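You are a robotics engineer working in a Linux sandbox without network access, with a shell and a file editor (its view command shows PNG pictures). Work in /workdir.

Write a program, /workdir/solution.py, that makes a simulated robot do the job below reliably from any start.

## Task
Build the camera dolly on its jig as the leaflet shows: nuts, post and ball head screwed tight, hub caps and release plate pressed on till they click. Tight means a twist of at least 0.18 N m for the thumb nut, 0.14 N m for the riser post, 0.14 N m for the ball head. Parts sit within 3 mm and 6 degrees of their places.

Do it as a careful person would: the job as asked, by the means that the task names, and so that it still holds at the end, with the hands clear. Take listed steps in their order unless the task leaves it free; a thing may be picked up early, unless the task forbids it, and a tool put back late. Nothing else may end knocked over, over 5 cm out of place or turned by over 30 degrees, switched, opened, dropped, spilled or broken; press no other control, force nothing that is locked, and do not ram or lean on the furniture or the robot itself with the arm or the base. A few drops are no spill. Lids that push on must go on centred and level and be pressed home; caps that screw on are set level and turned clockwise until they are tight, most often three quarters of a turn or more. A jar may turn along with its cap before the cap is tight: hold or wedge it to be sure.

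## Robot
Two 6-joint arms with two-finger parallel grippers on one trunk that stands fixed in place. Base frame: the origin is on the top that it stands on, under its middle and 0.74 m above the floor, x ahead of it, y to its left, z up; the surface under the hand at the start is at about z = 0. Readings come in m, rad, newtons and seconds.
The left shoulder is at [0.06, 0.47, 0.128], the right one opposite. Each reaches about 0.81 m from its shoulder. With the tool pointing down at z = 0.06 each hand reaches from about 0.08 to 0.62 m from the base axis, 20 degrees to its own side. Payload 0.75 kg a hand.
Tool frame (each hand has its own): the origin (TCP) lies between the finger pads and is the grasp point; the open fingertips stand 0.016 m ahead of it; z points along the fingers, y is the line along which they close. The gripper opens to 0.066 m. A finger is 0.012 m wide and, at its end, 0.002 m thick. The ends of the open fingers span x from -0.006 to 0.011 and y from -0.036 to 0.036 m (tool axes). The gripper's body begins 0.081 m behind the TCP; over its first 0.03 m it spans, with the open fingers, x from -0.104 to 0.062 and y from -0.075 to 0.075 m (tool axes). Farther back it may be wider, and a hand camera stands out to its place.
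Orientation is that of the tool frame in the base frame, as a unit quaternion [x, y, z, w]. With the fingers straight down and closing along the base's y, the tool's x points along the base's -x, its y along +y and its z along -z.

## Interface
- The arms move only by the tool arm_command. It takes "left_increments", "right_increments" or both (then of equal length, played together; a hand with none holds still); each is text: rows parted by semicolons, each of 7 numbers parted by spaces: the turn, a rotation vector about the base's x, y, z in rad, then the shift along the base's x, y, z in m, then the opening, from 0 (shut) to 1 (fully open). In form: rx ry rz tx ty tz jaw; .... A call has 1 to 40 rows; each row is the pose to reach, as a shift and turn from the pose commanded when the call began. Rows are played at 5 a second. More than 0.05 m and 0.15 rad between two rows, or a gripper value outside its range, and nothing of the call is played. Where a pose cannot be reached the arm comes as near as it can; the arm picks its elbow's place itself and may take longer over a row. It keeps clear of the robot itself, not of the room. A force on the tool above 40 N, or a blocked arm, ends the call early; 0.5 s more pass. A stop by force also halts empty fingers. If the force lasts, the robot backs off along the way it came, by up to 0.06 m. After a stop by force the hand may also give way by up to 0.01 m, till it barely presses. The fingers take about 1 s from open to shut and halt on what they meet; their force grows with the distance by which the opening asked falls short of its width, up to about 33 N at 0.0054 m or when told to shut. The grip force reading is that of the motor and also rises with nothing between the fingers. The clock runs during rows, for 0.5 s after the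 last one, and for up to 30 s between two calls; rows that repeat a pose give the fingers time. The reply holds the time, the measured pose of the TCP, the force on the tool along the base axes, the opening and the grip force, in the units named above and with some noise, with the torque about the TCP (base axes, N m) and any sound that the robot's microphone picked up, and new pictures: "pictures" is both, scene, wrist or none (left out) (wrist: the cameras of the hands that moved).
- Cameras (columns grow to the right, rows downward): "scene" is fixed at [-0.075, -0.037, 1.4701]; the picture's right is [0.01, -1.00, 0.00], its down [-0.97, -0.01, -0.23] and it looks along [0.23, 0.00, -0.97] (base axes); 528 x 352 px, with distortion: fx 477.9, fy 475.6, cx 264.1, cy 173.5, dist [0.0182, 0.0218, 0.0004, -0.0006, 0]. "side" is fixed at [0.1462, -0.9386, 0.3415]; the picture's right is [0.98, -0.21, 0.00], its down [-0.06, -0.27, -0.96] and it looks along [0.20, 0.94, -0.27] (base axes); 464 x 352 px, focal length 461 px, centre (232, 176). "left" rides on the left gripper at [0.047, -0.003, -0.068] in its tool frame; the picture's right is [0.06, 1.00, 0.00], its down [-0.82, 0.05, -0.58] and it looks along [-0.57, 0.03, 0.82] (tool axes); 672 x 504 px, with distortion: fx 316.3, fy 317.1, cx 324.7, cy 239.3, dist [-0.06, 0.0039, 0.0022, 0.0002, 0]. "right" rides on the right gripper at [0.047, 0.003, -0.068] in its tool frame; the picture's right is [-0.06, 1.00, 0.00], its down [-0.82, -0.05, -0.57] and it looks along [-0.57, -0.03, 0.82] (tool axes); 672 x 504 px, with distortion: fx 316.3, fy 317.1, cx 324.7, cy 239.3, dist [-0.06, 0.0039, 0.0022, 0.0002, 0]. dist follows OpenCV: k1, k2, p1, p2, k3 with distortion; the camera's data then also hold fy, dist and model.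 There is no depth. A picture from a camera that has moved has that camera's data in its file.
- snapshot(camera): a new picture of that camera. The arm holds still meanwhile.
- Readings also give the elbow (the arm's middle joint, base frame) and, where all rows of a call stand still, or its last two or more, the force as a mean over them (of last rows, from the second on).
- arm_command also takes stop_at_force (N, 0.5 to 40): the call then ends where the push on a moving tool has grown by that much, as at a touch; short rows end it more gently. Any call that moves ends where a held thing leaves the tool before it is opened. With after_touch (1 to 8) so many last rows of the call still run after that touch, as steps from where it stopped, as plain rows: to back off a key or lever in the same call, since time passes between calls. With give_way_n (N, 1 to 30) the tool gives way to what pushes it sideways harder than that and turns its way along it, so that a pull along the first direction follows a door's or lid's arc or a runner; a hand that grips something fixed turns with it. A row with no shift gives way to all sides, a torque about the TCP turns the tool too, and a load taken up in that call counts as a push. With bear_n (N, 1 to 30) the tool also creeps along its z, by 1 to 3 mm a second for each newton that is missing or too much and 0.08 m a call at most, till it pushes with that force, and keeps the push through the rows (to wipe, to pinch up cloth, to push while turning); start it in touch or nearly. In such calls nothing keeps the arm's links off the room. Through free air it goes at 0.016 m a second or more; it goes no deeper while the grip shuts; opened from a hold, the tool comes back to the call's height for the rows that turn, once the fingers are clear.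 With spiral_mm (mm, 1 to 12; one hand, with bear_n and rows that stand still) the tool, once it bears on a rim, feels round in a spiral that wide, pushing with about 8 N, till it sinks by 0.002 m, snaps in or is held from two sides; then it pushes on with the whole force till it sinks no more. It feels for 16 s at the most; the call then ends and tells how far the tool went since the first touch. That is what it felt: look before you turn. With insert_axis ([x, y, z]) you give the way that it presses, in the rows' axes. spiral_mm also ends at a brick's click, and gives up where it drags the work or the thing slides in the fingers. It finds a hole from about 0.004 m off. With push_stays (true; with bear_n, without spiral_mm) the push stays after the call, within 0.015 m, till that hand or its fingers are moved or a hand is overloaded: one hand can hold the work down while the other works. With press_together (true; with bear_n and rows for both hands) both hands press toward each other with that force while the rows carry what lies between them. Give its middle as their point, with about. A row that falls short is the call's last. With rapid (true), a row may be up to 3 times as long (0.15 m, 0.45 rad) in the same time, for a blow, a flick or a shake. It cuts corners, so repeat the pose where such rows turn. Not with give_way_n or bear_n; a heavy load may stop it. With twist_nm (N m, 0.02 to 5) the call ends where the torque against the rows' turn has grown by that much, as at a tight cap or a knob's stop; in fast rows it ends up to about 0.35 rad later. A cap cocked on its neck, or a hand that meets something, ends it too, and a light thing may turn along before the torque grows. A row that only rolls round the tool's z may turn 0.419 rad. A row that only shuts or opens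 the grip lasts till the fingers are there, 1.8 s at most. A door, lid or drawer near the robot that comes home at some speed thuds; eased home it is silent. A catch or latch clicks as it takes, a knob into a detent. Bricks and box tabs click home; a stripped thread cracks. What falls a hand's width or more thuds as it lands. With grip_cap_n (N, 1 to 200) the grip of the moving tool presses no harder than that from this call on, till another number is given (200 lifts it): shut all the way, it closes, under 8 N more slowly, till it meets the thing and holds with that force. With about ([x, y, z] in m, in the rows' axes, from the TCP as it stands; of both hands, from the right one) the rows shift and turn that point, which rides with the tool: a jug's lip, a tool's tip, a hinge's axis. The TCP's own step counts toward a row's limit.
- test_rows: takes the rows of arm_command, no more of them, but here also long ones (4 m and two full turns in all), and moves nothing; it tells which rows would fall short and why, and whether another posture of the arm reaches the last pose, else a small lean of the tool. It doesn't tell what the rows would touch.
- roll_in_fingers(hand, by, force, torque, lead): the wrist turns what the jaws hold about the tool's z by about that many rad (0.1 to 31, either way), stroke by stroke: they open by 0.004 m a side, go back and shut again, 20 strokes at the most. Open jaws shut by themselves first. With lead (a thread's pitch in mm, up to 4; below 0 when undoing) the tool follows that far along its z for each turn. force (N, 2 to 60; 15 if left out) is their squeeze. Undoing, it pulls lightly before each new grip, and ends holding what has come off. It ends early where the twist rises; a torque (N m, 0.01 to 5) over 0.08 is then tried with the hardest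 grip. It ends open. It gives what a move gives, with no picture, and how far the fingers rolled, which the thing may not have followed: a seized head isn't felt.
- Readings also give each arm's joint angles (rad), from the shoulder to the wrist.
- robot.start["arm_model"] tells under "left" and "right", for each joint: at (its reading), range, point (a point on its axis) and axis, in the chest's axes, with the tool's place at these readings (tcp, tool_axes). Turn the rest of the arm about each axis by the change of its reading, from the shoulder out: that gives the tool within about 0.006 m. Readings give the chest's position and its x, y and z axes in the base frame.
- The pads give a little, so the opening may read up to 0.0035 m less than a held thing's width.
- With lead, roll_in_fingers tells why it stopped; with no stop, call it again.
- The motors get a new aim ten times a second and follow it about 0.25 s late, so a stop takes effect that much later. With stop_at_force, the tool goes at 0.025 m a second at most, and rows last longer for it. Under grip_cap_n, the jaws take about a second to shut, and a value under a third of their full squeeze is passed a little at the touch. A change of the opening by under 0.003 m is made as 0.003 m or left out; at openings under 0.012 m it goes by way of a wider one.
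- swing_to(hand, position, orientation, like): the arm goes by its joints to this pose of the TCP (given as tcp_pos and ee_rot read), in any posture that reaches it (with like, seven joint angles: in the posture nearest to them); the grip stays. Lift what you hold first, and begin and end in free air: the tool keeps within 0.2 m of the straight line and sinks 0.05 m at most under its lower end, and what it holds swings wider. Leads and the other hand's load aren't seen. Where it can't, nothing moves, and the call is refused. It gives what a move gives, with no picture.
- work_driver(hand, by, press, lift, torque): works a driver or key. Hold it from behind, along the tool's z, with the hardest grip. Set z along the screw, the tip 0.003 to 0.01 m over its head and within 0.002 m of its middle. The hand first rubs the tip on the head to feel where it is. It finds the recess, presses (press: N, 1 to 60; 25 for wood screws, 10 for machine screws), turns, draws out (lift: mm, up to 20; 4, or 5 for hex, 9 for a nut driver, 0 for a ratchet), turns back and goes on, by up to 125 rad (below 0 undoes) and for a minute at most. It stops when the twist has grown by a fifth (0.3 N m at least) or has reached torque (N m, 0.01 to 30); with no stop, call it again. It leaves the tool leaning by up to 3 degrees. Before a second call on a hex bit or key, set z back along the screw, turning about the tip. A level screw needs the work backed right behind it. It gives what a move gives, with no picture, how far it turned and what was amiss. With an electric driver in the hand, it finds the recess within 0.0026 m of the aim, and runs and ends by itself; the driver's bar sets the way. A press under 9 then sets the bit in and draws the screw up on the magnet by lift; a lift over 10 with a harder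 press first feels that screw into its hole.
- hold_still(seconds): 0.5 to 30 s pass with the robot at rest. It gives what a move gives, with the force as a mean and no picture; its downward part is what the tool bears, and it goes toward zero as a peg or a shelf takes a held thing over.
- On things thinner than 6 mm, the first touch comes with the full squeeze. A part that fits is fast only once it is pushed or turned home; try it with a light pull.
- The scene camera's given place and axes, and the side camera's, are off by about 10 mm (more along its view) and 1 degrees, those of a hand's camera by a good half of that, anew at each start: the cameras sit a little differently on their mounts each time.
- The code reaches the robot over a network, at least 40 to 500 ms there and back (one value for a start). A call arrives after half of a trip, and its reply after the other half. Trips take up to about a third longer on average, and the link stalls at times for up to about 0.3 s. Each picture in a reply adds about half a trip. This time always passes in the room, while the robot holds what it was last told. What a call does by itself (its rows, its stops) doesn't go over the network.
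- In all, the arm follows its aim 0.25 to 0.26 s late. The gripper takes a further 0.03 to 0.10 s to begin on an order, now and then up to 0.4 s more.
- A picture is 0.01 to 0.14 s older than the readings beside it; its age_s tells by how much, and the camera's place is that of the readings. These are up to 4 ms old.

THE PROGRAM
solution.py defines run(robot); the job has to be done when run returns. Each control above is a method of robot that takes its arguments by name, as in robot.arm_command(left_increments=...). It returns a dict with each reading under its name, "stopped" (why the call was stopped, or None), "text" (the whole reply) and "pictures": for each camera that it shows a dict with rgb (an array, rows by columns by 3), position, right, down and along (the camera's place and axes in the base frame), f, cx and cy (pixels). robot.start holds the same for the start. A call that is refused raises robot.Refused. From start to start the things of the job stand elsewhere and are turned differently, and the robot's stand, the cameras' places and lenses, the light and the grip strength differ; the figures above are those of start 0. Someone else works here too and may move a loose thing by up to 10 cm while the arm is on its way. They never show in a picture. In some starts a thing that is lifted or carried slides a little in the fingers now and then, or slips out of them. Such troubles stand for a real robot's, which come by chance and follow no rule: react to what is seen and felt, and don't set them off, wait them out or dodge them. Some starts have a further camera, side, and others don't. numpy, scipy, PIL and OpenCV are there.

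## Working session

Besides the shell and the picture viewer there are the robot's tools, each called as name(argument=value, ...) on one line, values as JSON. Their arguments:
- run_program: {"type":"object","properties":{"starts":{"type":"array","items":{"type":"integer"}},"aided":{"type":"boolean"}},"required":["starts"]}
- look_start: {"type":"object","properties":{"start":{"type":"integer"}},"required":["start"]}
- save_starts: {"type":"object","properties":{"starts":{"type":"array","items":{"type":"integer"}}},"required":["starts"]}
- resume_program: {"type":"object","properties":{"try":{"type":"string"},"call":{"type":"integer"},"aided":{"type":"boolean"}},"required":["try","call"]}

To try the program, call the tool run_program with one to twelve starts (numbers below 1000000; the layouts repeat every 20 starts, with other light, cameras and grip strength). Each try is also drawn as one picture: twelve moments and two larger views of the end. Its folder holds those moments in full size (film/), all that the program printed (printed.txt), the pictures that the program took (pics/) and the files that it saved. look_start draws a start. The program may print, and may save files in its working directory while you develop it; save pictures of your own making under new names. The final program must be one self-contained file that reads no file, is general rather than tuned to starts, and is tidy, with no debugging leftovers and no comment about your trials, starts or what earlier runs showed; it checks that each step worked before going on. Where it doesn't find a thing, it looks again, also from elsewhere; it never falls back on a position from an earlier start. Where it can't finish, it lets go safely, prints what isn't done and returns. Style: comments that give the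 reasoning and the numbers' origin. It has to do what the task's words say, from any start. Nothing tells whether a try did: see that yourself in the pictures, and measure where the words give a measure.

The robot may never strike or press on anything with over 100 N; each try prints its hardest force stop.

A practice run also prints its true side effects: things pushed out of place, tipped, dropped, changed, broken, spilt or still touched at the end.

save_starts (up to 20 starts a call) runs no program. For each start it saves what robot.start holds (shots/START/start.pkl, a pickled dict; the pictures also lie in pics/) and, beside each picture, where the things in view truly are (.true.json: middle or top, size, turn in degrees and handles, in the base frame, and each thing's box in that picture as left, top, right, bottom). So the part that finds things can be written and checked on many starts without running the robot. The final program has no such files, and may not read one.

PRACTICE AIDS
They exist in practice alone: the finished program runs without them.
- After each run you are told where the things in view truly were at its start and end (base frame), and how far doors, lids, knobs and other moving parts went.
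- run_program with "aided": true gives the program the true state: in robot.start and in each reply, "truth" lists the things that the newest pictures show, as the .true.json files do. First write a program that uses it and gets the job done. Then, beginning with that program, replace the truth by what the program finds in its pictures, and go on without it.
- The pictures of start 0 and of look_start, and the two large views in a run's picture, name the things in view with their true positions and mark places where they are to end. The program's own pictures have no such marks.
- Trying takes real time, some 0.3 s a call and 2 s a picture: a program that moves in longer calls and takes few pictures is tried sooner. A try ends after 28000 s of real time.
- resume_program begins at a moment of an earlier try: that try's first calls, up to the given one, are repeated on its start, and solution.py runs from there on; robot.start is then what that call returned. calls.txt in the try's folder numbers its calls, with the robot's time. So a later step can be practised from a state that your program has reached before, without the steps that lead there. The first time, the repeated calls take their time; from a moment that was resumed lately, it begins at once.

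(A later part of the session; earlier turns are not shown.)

```bash
cd /workdir; wc -l src/*; cat src/a_head.py src/b_view.py src/c_shape.py
```

```text
    85 src/a_head.py
   173 src/b_view.py
   149 src/c_shape.py
   135 src/d_fit.py
   337 src/e_arm.py
   111 src/f_kind.py
   376 src/g_scene.py
   180 src/h_plan.py
   403 src/i_build.py
  1949 total
"""Builds the camera dolly."""
import collections
import itertools

import cv2
import numpy as np
from scipy.spatial import ConvexHull
from scipy.spatial.transform import Rotation

cv2.setNumThreads(1)
MM = 1e-3
DEG = np.pi / 180
EX, EY, EZ = np.eye(3)


# ---------------------------------------------------------------------------------------------
# Poses (4 x 4 matrices)
# ---------------------------------------------------------------------------------------------

def rot(v):
    """The rotation matrix of a rotation vector."""
    return cv2.Rodrigues(np.array(v, float))[0]


def rotvec(R):
    return Rotation.from_matrix(R).as_rotvec()


def pose(R=np.eye(3), p=(0, 0, 0)):
    T = np.eye(4)
    T[:3, :3], T[:3, 3] = R, p
    return T


def inv(T):
    return pose(T[:3, :3].T, -T[:3, :3].T @ T[:3, 3])


def carry(T, points):
    return np.asarray(points, float) @ T[:3, :3].T + T[:3, 3]


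def shifted(T, by):
    return pose(T[:3, :3], T[:3, 3] + by)


def nudged(T, step):
    """T shifted by step[:3] and turned about its own origin by step[3:], in the outer axes."""
    return pose(rot(step[3:]) @ T[:3, :3], T[:3, 3] + step[:3])


def gap(A, B):
    """The step that nudges B onto A."""
    return np.concatenate([A[:3, 3] - B[:3, 3], rotvec(A[:3, :3] @ B[:3, :3].T)])


def norm(v):
    return float(np.sqrt(np.dot(v, v)))


def unit(v):
    return np.asarray(v, float) / (norm(v) + 1e-12)


def angle(a, b):
    return float(np.arccos(np.clip(unit(a) @ unit(b), -1, 1)))


def skew(v):
    return np.array([[0, -v[2], v[1]], [v[2], 0, -v[0]], [-v[1], v[0], 0]])


def axes(z, y):
    """The rotation with that z axis whose y axis comes nearest to y."""
    z = unit(z)
    y = unit(y - z * (z @ y))
    return np.array([skew(y) @ z, y, z]).T


def turn_onto(a, b):
    """The least rotation that takes direction a to direction b."""
    return rot(unit(skew(a) @ b) * angle(a, b))


DOWN = axes(-EZ, EY)


# ---------------------------------------------------------------------------------------------
# Pictures, and the cutting mat as a ruler
# ---------------------------------------------------------------------------------------------
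# All work is done in the mat's frame: origin on the bench under the mat's middle, x away from
# the robot, y to its left.

MAT_Z = 11 * MM
MAT_HALF = np.array([143, 399]) * MM
# The printed lines, measured with the hand cameras. Those across the mat's length lie up to
# 0.4 mm off an even pitch, in a pattern that repeats after five lines.
PITCH = np.array([19.73, 19.91]) * MM
LINES = [(np.arange(14) - 6.5) * PITCH[0],
         np.arange(-19, 20) * PITCH[1] + np.resize([.15, -.36, 0, .31, -.16], 39) * MM]
BOLDNESS = np.array([6, 1.3, 7.4, 2.9, 8.2])
MAT_RGB = np.array([100, 122, 90.])     # every camera's colours are scaled to show the mat so


def greenish(rgb):
    r, g, b = np.moveaxis(rgb.astype(np.float32) + 2, -1, 0)
    return (g > 1.08 * r) & (g > 1.15 * b) & (g > 30)


def colour_gain(rgb):
    """Gains that undo a camera's cast, from a picture whose greenest seventh is mat."""
    px = cv2.GaussianBlur(rgb, (0, 0), 2).reshape(-1, 3).astype(float) + 1
    px = px[px[:, 1] > 60]
    green = np.minimum(px[:, 1] / np.sqrt(px[:, 0] * px[:, 2]), 1.15 * px[:, 1] / px[:, 0])
    return MAT_RGB / np.median(px[green > np.percentile(green, 85)], 0)


class View:
    """A picture with its lens and, in T, the camera's pose (x right, y down, z along)."""

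    def __init__(self, picture, gain):
        self.rgb = np.clip(picture['rgb'] * gain, 0, 255).astype(np.uint8)
        self.smooth = cv2.GaussianBlur(self.rgb, (0, 0), 0.7)
        self.f = picture['f']
        self.K = np.array([[self.f, 0, picture['cx']],
                           [0, picture.get('fy', self.f), picture['cy']], [0, 0, 1]])
        self.dist = np.array(picture.get('dist', np.zeros(5)), float)
        self.T = np.eye(4)

    def project(self, points):
        """Pixels of points; those behind the lens or far beside it land outside the picture."""
        P = (points - self.T[:3, 3]) @ self.T[:3, :3]
        depth = np.maximum(P[..., 2], np.maximum(np.hypot(P[..., 0], P[..., 1]) / 2, 1e-6))
        x, y = P[..., 0] / depth, P[..., 1] / depth
        r2 = x * x + y * y
        k1, k2, p1, p2, k3 = self.dist
        g = 1 + r2 * (k1 + r2 * (k2 + r2 * k3))
        xy = np.stack([x * g + 2 * p1 * x * y + p2 * (r2 + 2 * x * x),
                       y * g + p1 * (r2 + 2 * y * y) + 2 * p2 * x * y], -1)
        return xy * self.K.diagonal()[:2] + self.K[:2, 2]

    def rays(self, pixels):
        """Directions of pixels in the camera's axes."""
        xy = cv2.undistortPointsIter(np.asarray(pixels, float).reshape(-1, 1, 2), self.K,
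                                     self.dist, None, None, (3, 15, 1e-7)).reshape(-1, 2)
        return np.c_[xy, np.ones(len(xy))]

    def on_level(self, pixels, z):
        """Where the pixels' rays meet the level z (rays that don't sink end far away)."""
        d = self.rays(pixels) @ self.T[:3, :3].T
        return self.T[:3, 3] + d * ((z - self.T[2, 3]) / np.minimum(d[:, 2], -1e-3))[:, None]

    def grid_points(self):
        """Rays of points on thin bright lines over green, the normals of the planes that these
        lines span with the lens, and the lines' boldness."""
        ground = cv2.morphologyEx(self.smooth, cv2.MORPH_OPEN, np.ones((7, 7), np.uint8))
        ok = cv2.erode(greenish(ground).astype(np.uint8), np.ones((7, 7), np.uint8),
                       borderValue=0) > 0
        g = np.log(cv2.GaussianBlur(self.rgb.astype(np.float32).mean(2), (0, 0), 1.2) + 8)
        gx, gy = cv2.Sobel(g, -1, 1, 0) / 8, cv2.Sobel(g, -1, 0, 1) / 8
        xx, yy, xy = (cv2.Sobel(g, -1, i, j) / 4 for i, j in ((2, 0), (0, 2), (1, 1)))
        a, b, c = (cv2.GaussianBlur(m, (0, 0), 2) for m in
                   (xx * xx - yy * yy, 2 * xy * (xx + yy), xx * xx + yy * yy + 2 * xy * xy))
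        bend = (xx + yy) / 2 - np.hypot((xx - yy) / 2, xy)
        # A line curves the brightness one way only; crossings and grain do so both ways.
        at = np.nonzero(ok & (bend < -0.008) & (np.hypot(a, b) > 0.75 * c))
        across = np.arctan2(b[at], a[at]) / 2
        n = np.c_[np.cos(across), np.sin(across)]
        to_crest = -n * ((gx[at] * n[:, 0] + gy[at] * n[:, 1]) / bend[at])[:, None]
        keep = np.flatnonzero(np.abs(to_crest).max(1, initial=0) <= 0.6)
        if len(keep) < 80:
            return None
        keep = keep[::1 + len(keep) // 3000]
        pixels = np.c_[at[1], at[0]][keep] + to_crest[keep]
        rays = self.rays(pixels)
        planes = np.cross(rays, self.rays(pixels + n[keep, ::-1] * [-1, 1]))
        return rays, planes / np.linalg.norm(planes, axis=1)[:, None], -bend[at][keep]

    def lock_on_grid(self, rays, planes):
        """Brings a pose that is some degrees off onto the grid, up to whole cells: first on a
        small patch, where a wrong tilt does little harm, then on more and more of it."""
        for width in (0.15, 0.08, 0.04):
            N = planes @ self.T[:3, :3].T
            axis = (np.abs(N[:, 0]) <= np.abs(N[:, 1])).astype(int)    # what each line measures
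            r, J = np.where(axis == 0, N[:, 1], N[:, 0]), np.where(axis == 0, N[:, 0], -N[:, 1])
            w = 1 / (1 + (r / width) ** 2) ** 2
            self.T = nudged(self.T, [0, 0, 0, 0, 0, -(w * J) @ r / ((w * J) @ J)])
        D = rays @ self.T[:3, :3].T
        u = D[:, :2] / np.maximum(-D[:, 2:], 0.1)
        heights = self.T[2, 3] - MAT_Z + np.arange(-30, 30, 1.5) * MM
        apart = np.linalg.norm(u - u[::len(u) // 60, None], axis=2) * heights.mean()
        apart = apart[(apart < 0.05).sum(1).argmax()]
        # At the right height, the lines' distances from the lens all have the same phase.
        waves = np.exp(2j * np.pi * np.outer(heights, (u / PITCH)[np.arange(len(u)), axis])
                       - (apart / 0.04) ** 2)
        sums = np.stack([waves[:, axis == k].sum(1) for k in (0, 1)], 1)
        best = np.abs(sums).sum(1).argmax()
        xy = (np.array([0.5, 0]) - np.angle(sums[best]) / 2 / np.pi) * PITCH
        xy += np.round((self.T[:2, 3] - xy) / PITCH) * PITCH
        self.T = pose(self.T[:3, :3], [*xy, heights[best] + MAT_Z])
        for radius in (0.04, 0.06, 0.09, 0.14, 0.22, 1):
            near = apart < radius
            fitted = self.fit_grid(rays[near], planes[near], np.diag([4e-4] * 3 + [2e-3] * 3), 9)
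        return fitted is not None

    def pick_cell(self, rays, planes, boldness, expected, cov):
        """Shifts the pose by the whole cells that best agree with the expected pose, with the
        mat's outline and with its pattern of bold and faint lines. Returns if that was clear."""
        cells = np.arange(-9, 10)
        small = cv2.medianBlur(self.rgb, 7)[::4, ::4]
        rows, cols = np.indices(small.shape[:2])
        P = self.on_level(4 * np.c_[cols.ravel(), rows.ravel()], MAT_Z)
        red, green = (small[..., k].ravel().astype(float) for k in (0, 1))
        vote = greenish(small).ravel() - 0.7 * ((red > 1.5 * green) & (red > 25) & (red < 170))
        inside = [np.abs(P[:, k] + cells[:, None] * PITCH[k]) < MAT_HALF[k] for k in (0, 1)]
        score = (inside[0] * vote) @ inside[1].T / 10
        N, D = planes @ self.T[:3, :3].T, rays @ self.T[:3, :3].T
        across = (np.abs(N[:, 0]) <= np.abs(N[:, 1])) & (D[:, 2] < -0.3)
        y = self.T[1, 3] + (D[across, 1] * (MAT_Z - self.T[2, 3]) / D[across, 2])
        line = np.round(y / PITCH[1]).astype(int) + 19
        if len(np.unique(line)) > 5:
            score += [20 * np.corrcoef(boldness[across], BOLDNESS[(line + k) % 5])[0, 1]
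                      for k in cells]
        shifts = np.stack(np.meshgrid(cells, cells, indexing='ij'), -1) * PITCH
        miss = gap(self.T, expected) + np.pad(shifts, ((0, 0), (0, 0), (0, 4)))
        score -= (miss @ np.linalg.inv(cov) * miss).sum(-1) / 2
        self.T = shifted(self.T, [*shifts.reshape(-1, 2)[score.argmax()], 0])
        return score.max() - np.sort(score.ravel())[-2] > 8

    def fit_grid(self, rays, planes, prior_cov, spare=0):
        """Refines the pose on the lines. Returns what they alone tell of it (an information
        matrix), or None with the pose as it was if they don't agree with it. While the cell is
        in doubt, spare lines are allowed for beyond the printed ones."""
        start, prior, i = self.T, np.linalg.inv(prior_cov), np.arange(len(rays))
        N = planes @ start[:3, :3].T
        axis = (np.abs(N[:, 0]) <= np.abs(N[:, 1])).astype(int)
        T = start
        for width in (8, 5, 3, 2, 1.2, 0.7, 0.5, 0.5):      # pixels
            D = rays @ T[:3, :3].T
            D[:, 2] = np.minimum(D[:, 2], -0.05)
            depth = (MAT_Z - T[2, 3]) / D[:, 2]
            P = T[:3, 3] + D * depth[:, None]
            off = []
            for k, lines in enumerate(LINES):
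                n = np.clip(np.round((P[:, k] - lines[0]) / PITCH[k]), -spare,
                            len(lines) - 1 + spare).astype(int)
                off.append(P[:, k] - (lines[0] + n * PITCH[k] if spare else lines[n]))
            g = np.eye(3)[axis] - np.outer(D[i, axis] / D[:, 2], EZ)
            scale = self.f / (depth * np.linalg.norm((g @ T[:3, :3])[:, :2], axis=1))
            r = np.where(axis == 0, *off) * scale
            J = np.c_[g, np.cross(P - T[:3, 3], g)] * scale[:, None]
            w = 1 / (1 + (r / width) ** 2) ** 2 / max(width, 1) ** 2
            info = J.T @ (J * w[:, None])
            T = nudged(T, np.linalg.solve(info + prior, prior @ gap(start, T) - J.T @ (w * r)))
        if (np.abs(r) < (1.3 if spare else 0.7)).mean() < 0.6:
            return None
        self.T = T
        return info


# ---------------------------------------------------------------------------------------------
# Shapes, as unions of convex solids. Sizes are in mm, measured with the hand cameras.
# ---------------------------------------------------------------------------------------------

def block(*spans):
    """A box's corners; a span is (from, to) or a width about the middle."""
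    return np.array(list(itertools.product(*[s if np.ndim(s) else (-s / 2, s / 2)
                                             for s in spans]))) * MM


def rod(*rings, axis=2, at=(0, 0, 0)):
    """A turned solid's corners, from rings of (diameter, place along the axis)."""
    a = np.arange(24) * np.pi / 12
    points = [np.c_[d / 2 * np.cos(a), d / 2 * np.sin(a), np.full(24, z)] for d, z in rings]
    return (np.roll(np.concatenate(points), axis - 2, 1) + at) * MM


class Shape:
    """marks are outlines drawn on its faces (holes, pads), each with that face's normal."""

    def __init__(self, *solids, marks=(), spacing=1.6 * MM):
        self.solids, self.corners, self.faces = solids, np.concatenate(solids), []
        edges = [(a, b, n, n) for ring, n in marks for a, b in zip(ring, np.roll(ring, 1, 0))]
        for points in solids:
            hull = ConvexHull(points)
            self.faces.append(np.unique(hull.equations.round(7), axis=0))
            for i, j in np.argwhere(hull.neighbors > np.arange(hull.nsimplex)[:, None]):
                n, m = hull.equations[[i, hull.neighbors[i, j]], :3]
                if n @ m < 0.9999:
                    edges.append((*points[np.delete(hull.simplices[i], j)], n, m))
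        samples = []
        for a, b, n, m in edges:
            count = int(norm(b - a) / spacing) + 1
            samples += [(a + (b - a) * (k + 0.5) / count, (b - a) / count, n, m)
                        for k in range(count)]
        # Points along the edges, the stretch that each stands for, and the faces that meet there.
        self.points, self.stretch, self.n, self.m = np.array(samples).transpose(1, 0, 2)
        cosine = (self.n * self.m).sum(1)
        self.sharp = (cosine < 0.87) | (cosine > 0.99999)
        self.probes = np.r_[self.corners, self.points[self.sharp][::2]]
        self.low, self.high = self.corners.min(0), self.corners.max(0)
        self.middle = (self.low + self.high) / 2
        self.radius = np.linalg.norm(self.corners - self.middle, axis=1).max()

    def distance(self, points):
        """How far points lie outside, at least."""
        return np.min([(points @ f[:, :3].T + f[:, 3]).max(-1) for f in self.faces], 0)

    def hides(self, points, eye):
        hidden = np.zeros(len(points), bool)
        for f in self.faces:
            a, b = points @ f[:, :3].T + f[:, 3] + 1e-4, f[:, :3] @ eye + f[:, 3] + 1e-4
            t = a / (a - b + 1e-15)
            hidden |= (np.where(a > b, t, 0).max(1, initial=0)
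                       < np.where(a > b, 1, t).min(1, initial=1))
        return hidden

    def contour(self, eye):
        """Which edge points show from there, and for those on an outline the way out of it."""
        ray = eye - self.points
        one, other = (ray * self.n).sum(1) > 0, (ray * self.m).sum(1) > 0
        i = np.flatnonzero((one != other) | (one & self.sharp))
        i = i[~self.hides(self.points[i], eye)]
        return i, (self.n + self.m)[i] * (one != other)[i, None]


def clearance(a, A, b, B, enough):
    """The gap between shape a at pose A and shape b at B, as far as it is less than enough."""
    for one, other, T in ((a, b, inv(B) @ A), (b, a, inv(A) @ B)):
        P = carry(T, one.probes)
        P = P[np.all((P > other.low - enough) & (P < other.high + enough), axis=1)]
        if len(P):
            enough = min(enough, other.distance(P).min())
    return enough


def ground(points, beyond=0.0):
    """The height of mat or bench under points."""
    return MAT_Z * np.all(np.abs(points[..., :2]) < MAT_HALF + beyond, axis=-1)


def rested(shape, T):
    """T raised or lowered until the shape stands on mat or bench."""
    P = carry(T, shape.probes)
    return shifted(T, EZ * (ground(P, -1 * MM) - P[:, 2]).max())


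# A part's z axis points back along the way that it goes on, from the face that leads.
AXLE = Shape(block(70, 22, (0, 16)),
             *[rod((8, 35 * s), (8, 66.3 * s), (6, 67.3 * s), axis=0, at=(0, 0, 8))
               for s in (1, -1)], marks=[(rod((7, 16)), EZ), (rod((7, 0)), -EZ)])
NUT = Shape(rod((26.8, 4), (28.8, 5), (28.8, 13), (26.8, 14)), rod((15, 0), (15, 4)),
            marks=[(rod((7, 14)), EZ), (rod((7, 0)), -EZ)])
WHEEL = Shape(rod((46, 0), (52, 3), (52, 19), (46, 22)),
              marks=[(rod((d, z)), n) for d in (8.2, 22) for z, n in ((0, -EZ), (22, EZ))])
CAP = Shape(rod((16.3, 0), (16.3, 14), (12.5, 16)), marks=[(rod((8, 0)), -EZ)])
POST = Shape(rod((24.8, 0), (24.8, 36)), rod((9.5, 36), (9.5, 44)), marks=[(rod((9.5, 0)), -EZ)])
HEAD = Shape(rod((34.2, 0), (34.2, 33), (26, 36)), rod((23, 36), (17, 40), (10, 42.5)),
             rod((10, 42), (10, 46.7)), block(46.7, 43.4, (46.7, 52.5)),
             *[block(32, (17.8 * s, 21.2 * s), (52.5, 56.5)) for s in (1, -1)],
             *[block((20.8 * s, 23.3 * s), 15, (52.5, 55.3)) for s in (1, -1)],
             marks=[(rod((9.5, 0)), -EZ)])
PLATE = Shape(block(40, 34, (0, 9)), rod((6.4, 9), (6.4, 14.3)),
              marks=[(block(34, (6 * s, 14 * s), (9, 9))[[0, 2, 6, 4]], EZ) for s in (1, -1)])

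# The deck and its jig, in the mat's frame.
STUD_X, CHANNEL_Z, DECK_Z = 68 * MM, 41.5 * MM, 44.5 * MM
DECK = Shape(block(170, 64, (33.5, 41.5)), block(112, 64, (41.5, 44.5)),
             *[block((80 * s, 85 * s), 64, (41.5, 44.5)) for s in (1, -1)],
             *[rod((6, 41.5), (6, 68), (4, 69), at=(68 * s, 0, 0)) for s in (1, -1)],
             rod((9.5, 44.5), (9.5, 53)))
JIG = Shape(block(184, 49, (11, 33.5)),
            *[block(64, (32.7 * s, 38.5 * s), (11, 40.5)) for s in (1, -1)],
            *[block((85.7 * s, 92 * s), 40, (33.5, 40.5)) for s in (1, -1)])
CRADLES = [Shape(*[block((x + near * s, x + (near + 4) * s), (y - 9, y + 9), (11, top))
                   for s in (1, -1)], spacing=3 * MM)
           for x, near, top in ((5, 17, 18), (-80, 6.5, 14)) for y in (-220, -150, 150, 220)]
# The leaflet is an A3 card that leans back by 29 degrees from its foot, with a prop behind it.
LEAFLET = Shape(np.r_[block((0, 144), 420, (0, 0)), block((144, 144), 420, (260, 260))],
                spacing=8 * MM)
# The robot's mast and the arms' feet, in the base frame.
STAND = Shape(rod((100, 0), (100, 60)), rod((50, 60), (50, 450)),
              *[rod((d, 0), (d, top), at=(60, y, 0)) for y in (470, -470)
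                for d, top in ((180, 45), (100, 130))], spacing=15 * MM)


def finger(side):
    """A shut finger in the tool's frame. Only its end is pad; behind that it falls back."""
    def solid(*sections):
        return np.concatenate([block(x, (y[0] * side, y[1] * side), (z, z))
                               for z, x, y in sections])
    return Shape(solid((16, (-3, 9), (0, 2)), (0, (-8.5, 12.5), (1.5, 9.5)),
                       (-22, (-16, 17), (3.5, 20)), (-55, (-27, 22), (6, 30))),
                 solid((-26, (10, 20), (5, 21)), (-40, (10, 30), (5, 29)),
                       (-75, (-22, 24), (5, 31))), spacing=3 * MM)


FINGERS = {1: finger(1), -1: finger(-1)}
# The fingers' rail, the hand's camera, the housing on the other side, and the wrist.
HAND = Shape(block((-24, 22), 152, (-97, -72)), block((20, 62), 34, (-95, -68)),
             block((-106, -35), 56, (-136, -94)), block((-36, 26), 70, (-200, -97)),
             spacing=7 * MM)
FOREARM = Shape(block(70, 70, (0, 310)), spacing=10 * MM)


def fingers(tool, width):
    return [(FINGERS[s], tool @ pose(p=EY * s * width / 2)) for s in (1, -1)]
```

```bash
cd /workdir; cat src/d_fit.py src/e_arm.py
```

```text
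# ---------------------------------------------------------------------------------------------
# Fitting a shape to pictures
# ---------------------------------------------------------------------------------------------

def in_sight(view, points, blockers=()):
    """Which points lie in the picture, clear of the fingers and of the (shape, pose) given."""
    pixels = view.project(points)
    seen = np.all((pixels > 3) & (pixels < np.array(view.rgb.shape[1::-1]) - 4), axis=1)
    for shape, T in [*fingers(view.tool, view.width - 0.4 * MM), *blockers]:
        back = inv(T)
        seen[seen] = ~shape.hides(carry(back, points[seen]), carry(back, view.T[:3, 3]))
    return seen


def edge_pull(view, shape, tint, T, reach, blockers):
    """For each edge point in sight: how many pixels away the likeliest edge in the picture lies,
    that distance's slope by the pose, the edge's strength (0 to 1) and the point's weight."""
    i, outward = shape.contour(carry(inv(T), view.T[:3, 3]))
    P = carry(T, shape.points[i])
    seen = in_sight(view, P, blockers)
    if seen.sum() < 4:
        return np.zeros(0), np.zeros((0, 6)), np.zeros(0), np.zeros(0)
    i, outward, P = i[seen], outward[seen] @ T[:3, :3].T, P[seen]
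    at = view.project(P)
    slope = (view.project(P[:, None] + 1e-4 * np.eye(3)) - at[:, None]) * 1e4
    along = np.einsum('ij,ijk->ik', shape.stretch[i] @ T[:3, :3].T, slope)
    length = np.linalg.norm(along, axis=1)
    n = along[:, ::-1] * [-1, 1] / (length[:, None] + 1e-9)
    slope = np.einsum('ijk,ik->ij', slope, n)
    flip = np.where((slope * outward).sum(1) < 0, -1, 1)[:, None]
    n, slope = n * flip, slope * flip
    s = np.arange(-2 * reach - 4, 2 * reach + 5) / 2
    xy = (at[:, None] + n[:, None] * s[:, None]).astype(np.float32)
    line = cv2.remap(view.smooth, xy[..., 0], xy[..., 1], cv2.INTER_LINEAR,
                     borderMode=cv2.BORDER_REPLICATE).astype(np.float32) + 12
    change = line[:, 2:] - line[:, :-2]
    change = 2 * change - change.mean(2, keepdims=True)     # hue counts double: shadows lack it
    g = np.linalg.norm(change, axis=2) / line.mean((1, 2))[:, None]
    before, g, after = g[:, 2:-4], g[:, 3:-3], g[:, 4:-2]
    strength = g ** 2 / (g ** 2 + 0.12 ** 2) * ((g >= before) & (g > after))
    own = tint(line - 12)
    inner, outer = own[:, :-8], own[:, 8:]
    strength *= 0.2 + 0.8 * np.where(outward.any(1)[:, None], inner, np.maximum(inner, outer))
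    best = np.arange(len(i)), (strength * np.exp(-(s[4:-4] / (0.7 * reach)) ** 2)).argmax(1)
    crest = (after - before)[best] / (np.abs(2 * g - before - after)[best] + 1e-6)
    return (s[4:-4][best[1]] + 0.25 * np.clip(crest, -1, 1),
            np.c_[slope, np.cross(P - T[:3, 3], slope)], strength[best], np.minimum(length / 4, 1))


def fit(shape, tint, T, views, cov, reaches=(8, 6, 4, 3, 2, 2), blockers=()):
    """The pose near T (its covariance is cov) at which the shape's edges lie on those in the
    pictures, the share of them that do, and how much edge was in sight."""
    start, prior = T, np.linalg.inv(cov)
    for reach in reaches:
        pulls = [edge_pull(view, shape, tint, T, reach, blockers) for view in views]
        r, J, strength, weight = (np.concatenate(x) for x in zip(*pulls))
        w = weight * strength / (1 + (r / (0.4 * reach)) ** 2) / (0.4 * reach) ** 2
        T = nudged(T, np.linalg.solve(J.T @ (J * w[:, None]) + prior,
                                      J.T @ (w * r) + prior @ gap(start, T)))
    return T, weight @ (strength * np.exp(-r ** 2 / 2)) / (weight.sum() + 1e-6), weight.sum()


def spread(across, height, tilt, yaw):
    """A pose's covariance, from its standard deviations in mm and degrees."""
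    return np.diag(np.r_[np.array([across, across, height]) * MM,
                         np.array([tilt, tilt, yaw]) * DEG] ** 2)


# Tints tell from 0 to 1 how like a part's colour each pixel is. They go by the logarithms of
# red over green and blue over green, which light and shade change little: the mat has about
# (-0.2, -0.3), metal and black things (0.07, -0.15), the bench (0.7, -0.4 to -1.5).

def hues(rgb):
    r, g, b = np.moveaxis(np.asarray(rgb, np.float32) + 4, -1, 0)
    return np.log(r / g), np.log(b / g), g


def above(x, limit, width):
    return np.clip(0.5 + (x - limit) / width, 0, 1)


def silver(rgb):
    a, b, level = hues(rgb)
    return (above(a, -0.05, 0.08) * above(-a, -0.27, 0.1) * above(b, -0.42, 0.1)
            * above(level, 42, 20))


def black(rgb):
    a, b, level = hues(rgb)
    return above(a, -0.07, 0.1) * above(-a, -0.33, 0.15) * above(-level, -100, 30)


def red(rgb):
    a, b, level = hues(rgb)
    return above(a + 1.5 * b, 0.15, 0.2) * above(a, 0.35, 0.1) * above(a + np.log(level), 4, 0.3)


def orange(rgb):
    a, b, level = hues(rgb)
    return above(a, 0.35, 0.15) * above(-b, 0.5, 0.15) * above(level, 35, 15)


def blue(rgb):
    """The plate is blue. The tan of its pads, like that of glare on the bench, tells nothing."""
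    a, b, level = hues(rgb)
    tan = above(a, -0.06, 0.06) * above(-a, -0.45, 0.08) * above(level, 60, 20)
    return np.maximum(above(b - a, -0.03, 0.1) * above(b, -0.07, 0.1), 0.5 * tan)


def silhouette(view, things, size=None, corner=0, scale=1):
    """A mask of what those (shape, pose) cover in the picture, or in a scaled patch of it."""
    mask = np.zeros(size or view.rgb.shape[:2], np.uint8)
    for shape, T in things:
        pixels = np.int32((view.project(carry(T, shape.corners)) - corner) * scale * 16)
        for solid in np.split(pixels, np.cumsum([len(s) for s in shape.solids[:-1]], dtype=int)):
            cv2.fillConvexPoly(mask, cv2.convexHull(solid), 1, shift=4)
    return mask


def grown(mask, by):
    return cv2.dilate(mask, np.ones((2 * by + 1, 2 * by + 1), np.uint8))


def agreement(view, evidence, shape, T):
    """How much of a shape's silhouette speaks for it, less the like colour just outside it; and
    how much of the silhouette tells either way. Both are in pixels."""
    inside = silhouette(view, [(shape, T)])
    x, y, w, h = cv2.boundingRect(inside)
    patch = np.s_[max(y - 8, 0):y + h + 8, max(x - 8, 0):x + w + 8]
    inside, evidence = inside[patch], evidence[patch]
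    rim = grown(inside, 2 + max(w, h) // 30) - grown(inside, 1)
    pro, told = np.maximum(evidence, 0), np.abs(evidence)
    return (pro * inside).sum() - (pro * rim).sum(), (told * inside).sum()


# ---------------------------------------------------------------------------------------------
# An arm: kinematics, self-calibration and motion
# ---------------------------------------------------------------------------------------------

class Trouble(Exception):
    """A step didn't work out."""


OPEN = 66 * MM
PAD = np.array([0, 0, 12]) * MM
# The camera's nominal place on the tool, as given for the left hand; the right is its mirror.
CAMERA_AXES = np.array([[0.0595, -0.8167, -0.574], [0.9982, 0.0487, 0.0345], [0, -0.575, 0.818]])
CAMERA_AT = np.array([47, -3, -68.4]) * MM
# Each motor stops short of its aim by its friction, and sags under its load (rad per N m).
# Measured on moves through free air; the shoulder's friction grows with its load.
FRICTION = np.array([2.8, 7, 8.5, 2, 4.5, 6]) * 1e-3
FRICTION_PER_LOAD = np.array([0, 1.7, 0, 0, 0, 0]) * 1e-3
SAG = np.array([0, 3.7, 2.2, 18, 18, 0]) * 1e-3
# What calibration finds, with its spread beforehand: six joint offsets, six joints' give under
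# load, the camera's shift and turn on the tool, and the base's shift and turn on the mat.
CALIBRATION_SPREAD = np.r_[[0.012] * 3, [0.04] * 3, 1e-4, 1e-3, 2e-3, 6e-3, 6e-3, 3e-3,
                           [5 * MM] * 3, [0.4 * DEG] * 3, 0.06, 0.06, 1 * MM, 2e-3, 2e-3, 0.05]
MODEL_ERROR = np.r_[[0.35 * MM] * 3, [0.08 * DEG] * 3]      # what the calibrated model leaves


class Arm:
    """Joint angles q are those that the motors read; tool(q) is where the tool truly is."""

    def __init__(self, robot, name):
        self.robot, self.name = robot, name
        self.side = 1 if name == 'left' else -1
        model, joints = robot.start['arm_model'][name], [0, 1, 3, 4, 5, 6]
        points = np.array(model['point'])
        self.shoulder = points[1] + robot.start['chest position']
        self.upper, self.fore = norm(points[3] - points[1]), norm(points[5] - points[3])
        self.hand = norm(model['tcp'] - points[5])
        reach = points[3] - points[1]
        self.crook = np.arctan2(norm(reach[:2]), reach[2]) - model['at'][1]
        self.sense = np.array([-self.side, 1, 1, -self.side, 1, -self.side])
        self.limits = np.array(model['range'])[joints]
        mirror = np.diag([1, self.side, 1])
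        u, _, vt = np.linalg.svd(mirror @ CAMERA_AXES @ np.diag([self.side, 1, 1]))
        self.nominal_camera = pose(u @ vt, mirror @ CAMERA_AT)
        self.gain = colour_gain(robot.start['pictures'][name]['rgb'])
        # Until the mat has been seen, take it to lie under the hands' starting height.
        self.first_guess = np.zeros(24)
        self.first_guess[18] = -robot.start[name + '_tcp_pos'][0]
        self.set_calibration(self.first_guess)
        self.cov = np.diag(CALIBRATION_SPREAD ** 2)
        self.sightings = []
        self.jaw, self.clicked = OPEN, False
        self.held = self.grasp = self.grip = None     # a part, how it was taken, its pose in the tool
        self.take(robot.start)
        self.aim = self.q.copy()

    # -- kinematics ---------------------------------------------------------------------------

    def chain(self, q):
        """The tool's pose in the base frame, and each joint's point and axis."""
        a = q * self.sense
        R0 = rot(EZ * a[0])
        elbow = self.shoulder + R0 @ rot(EY * (a[1] + self.crook))[:, 2] * self.upper
        R2 = R0 @ rot(EY * (a[1] + a[2]))
        wrist = elbow + R2[:, 2] * self.fore
        R3 = R2 @ rot(EZ * a[3])
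        R5 = R3 @ rot(EY * a[4]) @ rot(EZ * a[5])
        points = np.array([self.shoulder, self.shoulder, elbow, wrist, wrist, wrist])
        hinges = np.array([EZ, R0[:, 1], R0[:, 1], R2[:, 2], R3[:, 1], R5[:, 2]])
        return pose(R5, wrist + R5[:, 2] * self.hand), points, hinges * self.sense[:, None]

    def unchain(self, T):
        """The joint angles (elbow up, wrist bent down) of a pose in the base frame, or None."""
        W = T[:3, 3] - T[:3, 2] * self.hand - self.shoulder
        c = (W @ W - self.upper ** 2 - self.fore ** 2) / (2 * self.upper * self.fore)
        if abs(c) > 1:
            return None
        bend = np.arccos(c)
        lean = (np.arctan2(norm(W[:2]), W[2])
                - np.arctan2(self.fore * np.sin(bend), self.upper + self.fore * c))
        swing = np.arctan2(W[1], W[0])
        M = (rot(EZ * swing) @ rot(EY * (lean + bend))).T @ T[:3, :3]
        return self.sense * [swing, lean - self.crook, bend + self.crook,
                             np.arctan2(M[1, 2], M[0, 2]), np.arccos(np.clip(M[2, 2], -1, 1)),
                             np.arctan2(M[2, 1], -M[2, 0])]

    def load(self, q):
        """The joints' torques from the arm's own weight, taken as three lumps of 7 to 8 N."""
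        T, points, hinges = self.chain(q)
        lumps = np.array([points[1:3].mean(0), points[2:4].mean(0), carry(T, [-0.01, 0, -0.11])])
        weights = np.array([7.8, 6.9, 7.8]) * (np.arange(6)[:, None] < [2, 4, 6])
        lever = weights @ lumps - weights.sum(1)[:, None] * points
        return hinges[:, 1] * lever[:, 0] - hinges[:, 0] * lever[:, 1]

    def set_calibration(self, x):
        self.calibration = x
        self.offsets, self.give = x[:6], x[6:12]
        self.camera = nudged(self.nominal_camera, x[12:18])
        self.base = self.foot = nudged(np.eye(4), x[18:])

    def tool(self, q=None):
        q = self.q if q is None else q
        return self.base @ self.chain(q + self.offsets + self.give * self.load(q))[0]

    def solve(self, T, margin=0.04):
        """The readings at which the tool truly has that pose, or None if out of range."""
        q = self.unchain(inv(self.base) @ T)
        if q is None:
            return None
        q = q - self.offsets
        q = q - self.give * self.load(q)
        ok = np.all((q > self.limits[:, 0] + margin) & (q < self.limits[:, 1] - margin))
        # A straight elbow or wrist would leave the motors' way in doubt.
        return q if ok and q[2] > self.crook + 0.1 and q[4] > 0.25 else None

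    def roll(self, q):
        """The wrist's angle about the tool's z: clockwise, seen from behind the fingers."""
        return q[5] * self.sense[5]

    def overreach(self, T):
        """The level shift that the wrist would need for the elbow to keep a bend of 0.5 rad.
        Straighter than that, half a millimetre in the aim moves the hand by several in height."""
        W = T[:3, 3] - T[:3, 2] * self.hand - carry(self.base, self.shoulder)
        span = np.sqrt(max(((self.upper + self.fore) * np.cos(0.25)) ** 2 - W[2] ** 2, 0))
        return unit(W * [1, 1, 0]) * min(span - norm(W[:2]), 0)

    def drawn_in(self, T):
        return shifted(T, self.overreach(T))

    def leaned(self, T, most=12 * DEG, pivot=PAD):
        """T leaned about a point of the tool as far as the arm's reach calls for, or may be."""
        pivot = carry(T, pivot)
        lever = T[:3, 3] - T[:3, 2] * self.hand - pivot
        turn = np.cross(lever, self.overreach(T)) / (lever @ lever)
        R = rot(unit(turn) * min(norm(turn), most))
        return pose(R, pivot - R @ pivot) @ T

    def body(self, q, width):
        """The shapes and poses of fingers, hand and forearm."""
        T, points, _ = self.chain(q + self.offsets + self.give * self.load(q))
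        forearm = pose(turn_onto(EZ, points[3] - points[2]), points[2])
        return [*fingers(self.base @ T, width), (HAND, self.base @ T),
                (FOREARM, self.base @ forearm)]

    # -- calibration --------------------------------------------------------------------------

    def camera_model(self, q):
        """The camera's pose at these readings and its slope by the calibration values."""
        load = self.load(q)
        T, points, hinges = self.chain(q + self.offsets + self.give * load)
        T, points, hinges = self.foot @ T, carry(self.foot, points), hinges @ self.foot[:3, :3].T
        C = T @ self.camera
        J = np.zeros((6, 24))
        J[:, :6] = np.r_[np.cross(hinges, C[:3, 3] - points).T, hinges.T]
        J[:, 6:12] = J[:, :6] * load
        J[:3, 12:15] = J[3:, 15:18] = T[:3, :3]
        J[:, 18:] = np.eye(6)
        J[:3, 21:] = -skew(C[:3, 3] - self.foot[:3, 3])
        return C, J

    def calibrate(self):
        for _ in range(3 if len(self.sightings) < 8 else 1):
            H = np.diag(CALIBRATION_SPREAD ** -2)
            b = H @ (self.first_guess - self.calibration)
            for q, seen, weight in self.sightings:
                C, J = self.camera_model(q)
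                H, b = H + J.T @ weight @ J, b + J.T @ weight @ gap(seen, C)
            self.cov = np.linalg.inv(H)
            self.set_calibration(self.calibration + self.cov @ b)

    def locate(self, view, free):
        """Finds where in the mat's frame a view was taken. One taken with the arm free of
        contact also adds to the calibration."""
        expected, J = self.camera_model(view.q)
        cov = J @ self.cov @ J.T + np.diag((MODEL_ERROR * (1.5 if free else 6)) ** 2)
        view.T, view.on_grid, lines = expected, False, view.grid_points()
        unsure = np.any(np.sqrt(cov.diagonal()) > np.repeat([3 * MM, 0.7 * DEG], 3))
        if lines is not None and (not unsure or len(lines[0]) > 500):
            clear = not unsure or (view.lock_on_grid(*lines[:2])
                                   and view.pick_cell(*lines, expected, cov))
            info = view.fit_grid(*lines[:2], cov) if clear else None
            miss = gap(view.T, expected)
            view.on_grid = info is not None and miss @ np.linalg.solve(cov, miss) < 60
            trace('   view', self.name, len(lines[0]), view.on_grid, miss * 1e3)
            if not view.on_grid:
                view.T = expected
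            elif free and np.linalg.eigvalsh(info * np.outer(MODEL_ERROR, MODEL_ERROR))[0] > 0.1:
                weight = np.linalg.inv(np.linalg.inv(info) + np.diag(MODEL_ERROR ** 2))
                self.sightings.append((view.q, view.T, weight))
                self.calibrate()
        view.tool = view.T @ inv(self.camera)
        # What the calibration leaves unexplained holds for the moves near this view too.
        self.base = shifted(self.base, gap(view.tool, self.tool(view.q))[:3])

    # -- readings and motion ------------------------------------------------------------------

    def take(self, reply):
        """Notes a reply's readings. The angles come in steps of 1.5 mrad and the TCP to 0.1 mm,
        so the TCP sharpens them."""
        get = lambda what: reply[f'{self.name}_{what}']
        q = np.delete(get('joint angles'), 2)
        T, points, hinges = self.chain(q)
        J = np.cross(hinges, T[:3, 3] - points).T
        self.q = q + J.T @ np.linalg.solve(J @ J.T + 0.015 * np.eye(3), get('tcp_pos') - T[:3, 3])
        self.width, self.force = get('gripper_width'), np.array(get('contact_force'))
        self.reply, self.fresh = reply, (reply.get('pictures') or {}).get(self.name)
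        self.twist = -T[:3, 2] @ get('moment')      # what the wrist spends on turning clockwise
        self.clicked |= any(line.startswith('heard') and ('snap' in line or 'click' in line)
                            for line in reply.get('text', '').splitlines())
        if self.held:
            self.held.T = self.tool() @ self.grip

    def call(self, control, **arguments):
        try:
            self.take(getattr(self.robot, control)(**arguments))
        except self.robot.Refused as refusal:
            raise Trouble(f'the {self.name} arm refused a move: {refusal}') from None

    def view(self, free=True):
        """The picture that came with the last reply, or else a new one."""
        if self.fresh is None:
            self.play([self.aim], picture=True)
        view, self.fresh = View(self.fresh, self.gain), None
        view.arm, view.q, view.width = self, self.q, self.width
        self.locate(view, free)
        return view

    def aim_for(self, q, heading):
        """The motors' aim that brings them to q while they turn the ways given (-1 to 1)."""
        load = self.load(q)
        friction = FRICTION + FRICTION_PER_LOAD * np.abs(load)
        return q - SAG * load + heading * friction

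    def play(self, aims, picture=False, **options):
        """Sends the motors through these aims, a row each. Returns why they stopped, if so."""
        for first in range(0, len(aims), 40):
            start, rows = self.chain(self.aim)[0], []
            for aim in aims[first:first + 40]:
                step = gap(self.chain(aim)[0], start)
                rows.append(' '.join('%.6f' % v for v in (*step[3:], *step[:3], self.jaw / OPEN)))
            self.call('arm_command', **{self.name + '_increments': ';'.join(rows)}, **options,
                      pictures='wrist' if picture and first + 40 >= len(aims) else 'none')
            self.aim = aim
            note(self)
            stop = self.reply['stopped'] or ('out of reach' in self.reply['text'] and 'no reach')
            if stop:
                trace('   stop', stop)
                self.resync()
                return stop
        return None

    def expect(self, stop):
        if stop:
            raise Trouble(f'the {self.name} arm was stopped: {stop}')

    def swing(self, aim):
        """Sets the motors' aim outright, which rows (being increments) cannot."""
        T = self.chain(aim)[0]
        self.call('swing_to', hand=self.name, position=T[:3, 3].tolist(),
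                  orientation=Rotation.from_matrix(T[:3, :3]).as_quat().tolist(),
                  like=np.insert(aim, 2, 0).tolist())
        self.aim = aim

    def resync(self):
        self.swing(self.aim_for(self.q, 0))

    def aims_along(self, path):
        """Aims for a path of readings, with each motor led by its friction."""
        aims, heading = [], np.zeros(6)
        for q, step in zip(path, np.diff([self.q, *path], axis=0)):
            heading = np.clip(heading + step / 0.8e-3, -1, 1)
            aims.append(self.aim_for(q, heading))
        return aims

    def follow(self, path, picture=False, **options):
        """A picture is older than its readings, so the arm first comes to rest for it."""
        aims, rows, last = self.aims_along(path), [], self.aim
        for aim in aims:
            step = gap(self.chain(aim)[0], self.chain(last)[0])
            n = int(max(norm(step[:3]) / 0.046, norm(step[3:]) / 0.14)) + 1
            rows += [last + (aim - last) * k / n for k in range(1, n + 1)]
            last = aim
        return self.play(rows + [last] * 2 * picture, picture, **options)

    def slide(self, *legs, **options):
        """Goes straight from pose to pose. A leg is a pose and the most that a row may shift."""
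        path, start = [], self.tool()
        for end, step in legs:
            way = gap(end, start)
            n = int(max(norm(way[:3]) / step, norm(way[3:]) / (6 * step))) + 1
            path += [self.solve(nudged(start, way * k / n)) for k in range(1, n + 1)]
            start = end
        if any(q is None for q in path) or np.abs(np.diff([self.q, *path], axis=0)).max() > 0.6:
            raise Trouble('a straight move is out of reach')
        self.expect(self.follow(path, **options))

    def set_jaw(self, width, **options):
        """Works the fingers. The aim is put where the arm is, lest it creep on meanwhile."""
        self.jaw = min(width, OPEN)
        self.expect(self.play([self.aim_for(self.q, 0)] * 4, **options))

    def roll_to(self, angle, rate, **options):
        """Rolls the wrist alone, by at most rate a row."""
        by = angle - self.roll(self.aim)
        n = int(abs(by) / rate) + 1
        return self.play([self.aim + np.eye(6)[5] * self.sense[5] * by * k / n
                          for k in range(1, n + 1)], **options)

    def push(self, direction):
        """The force with which the tool is read to push that way."""
        return -self.force @ direction

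    def bear(self, direction, by):
        """Moves the aim on along a direction, beyond what the tool touches."""
        T, points, hinges = self.chain(self.aim)
        J = np.r_[np.cross(hinges, T[:3, 3] - points).T, hinges.T]
        step = J.T @ np.linalg.solve(J @ J.T + 1e-5 * np.eye(6), np.r_[direction * by, 0, 0, 0])
        return self.play([self.aim + step * k / 2 for k in (1, 2, 2)])

    def joint_path(self, start, end):
        n = int(np.max(np.abs(end - start) / [0.07, 0.07, 0.09, 0.13, 0.13, 0.13])) + 1
        return [start + (end - start) * k / n for k in range(1, n + 1)]

    def settle(self, T, across, along):
        """Each move ends a little off, at random. This corrects the pads' place if it is off by
        more than given across the fingers or along them. It spares the elbow, which sticks."""
        share = np.array([1, 1, 0.3, 1, 1, 0])
        for _ in range(4):
            miss = carry(T, PAD) - carry(self.tool(), PAD)
            trace('   settle', -miss * 1e3)
            if norm(miss @ T[:3, :2]) < across and abs(miss @ T[:3, 2]) < along:
                return
            tool, points, hinges = self.chain(self.q)
            J = np.cross(hinges, carry(tool, PAD) - points).T * share
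            step = share * (J.T @ np.linalg.solve(J @ J.T + 1e-3 * np.eye(3), miss))
            self.expect(self.follow([self.q + step] * 2))
```

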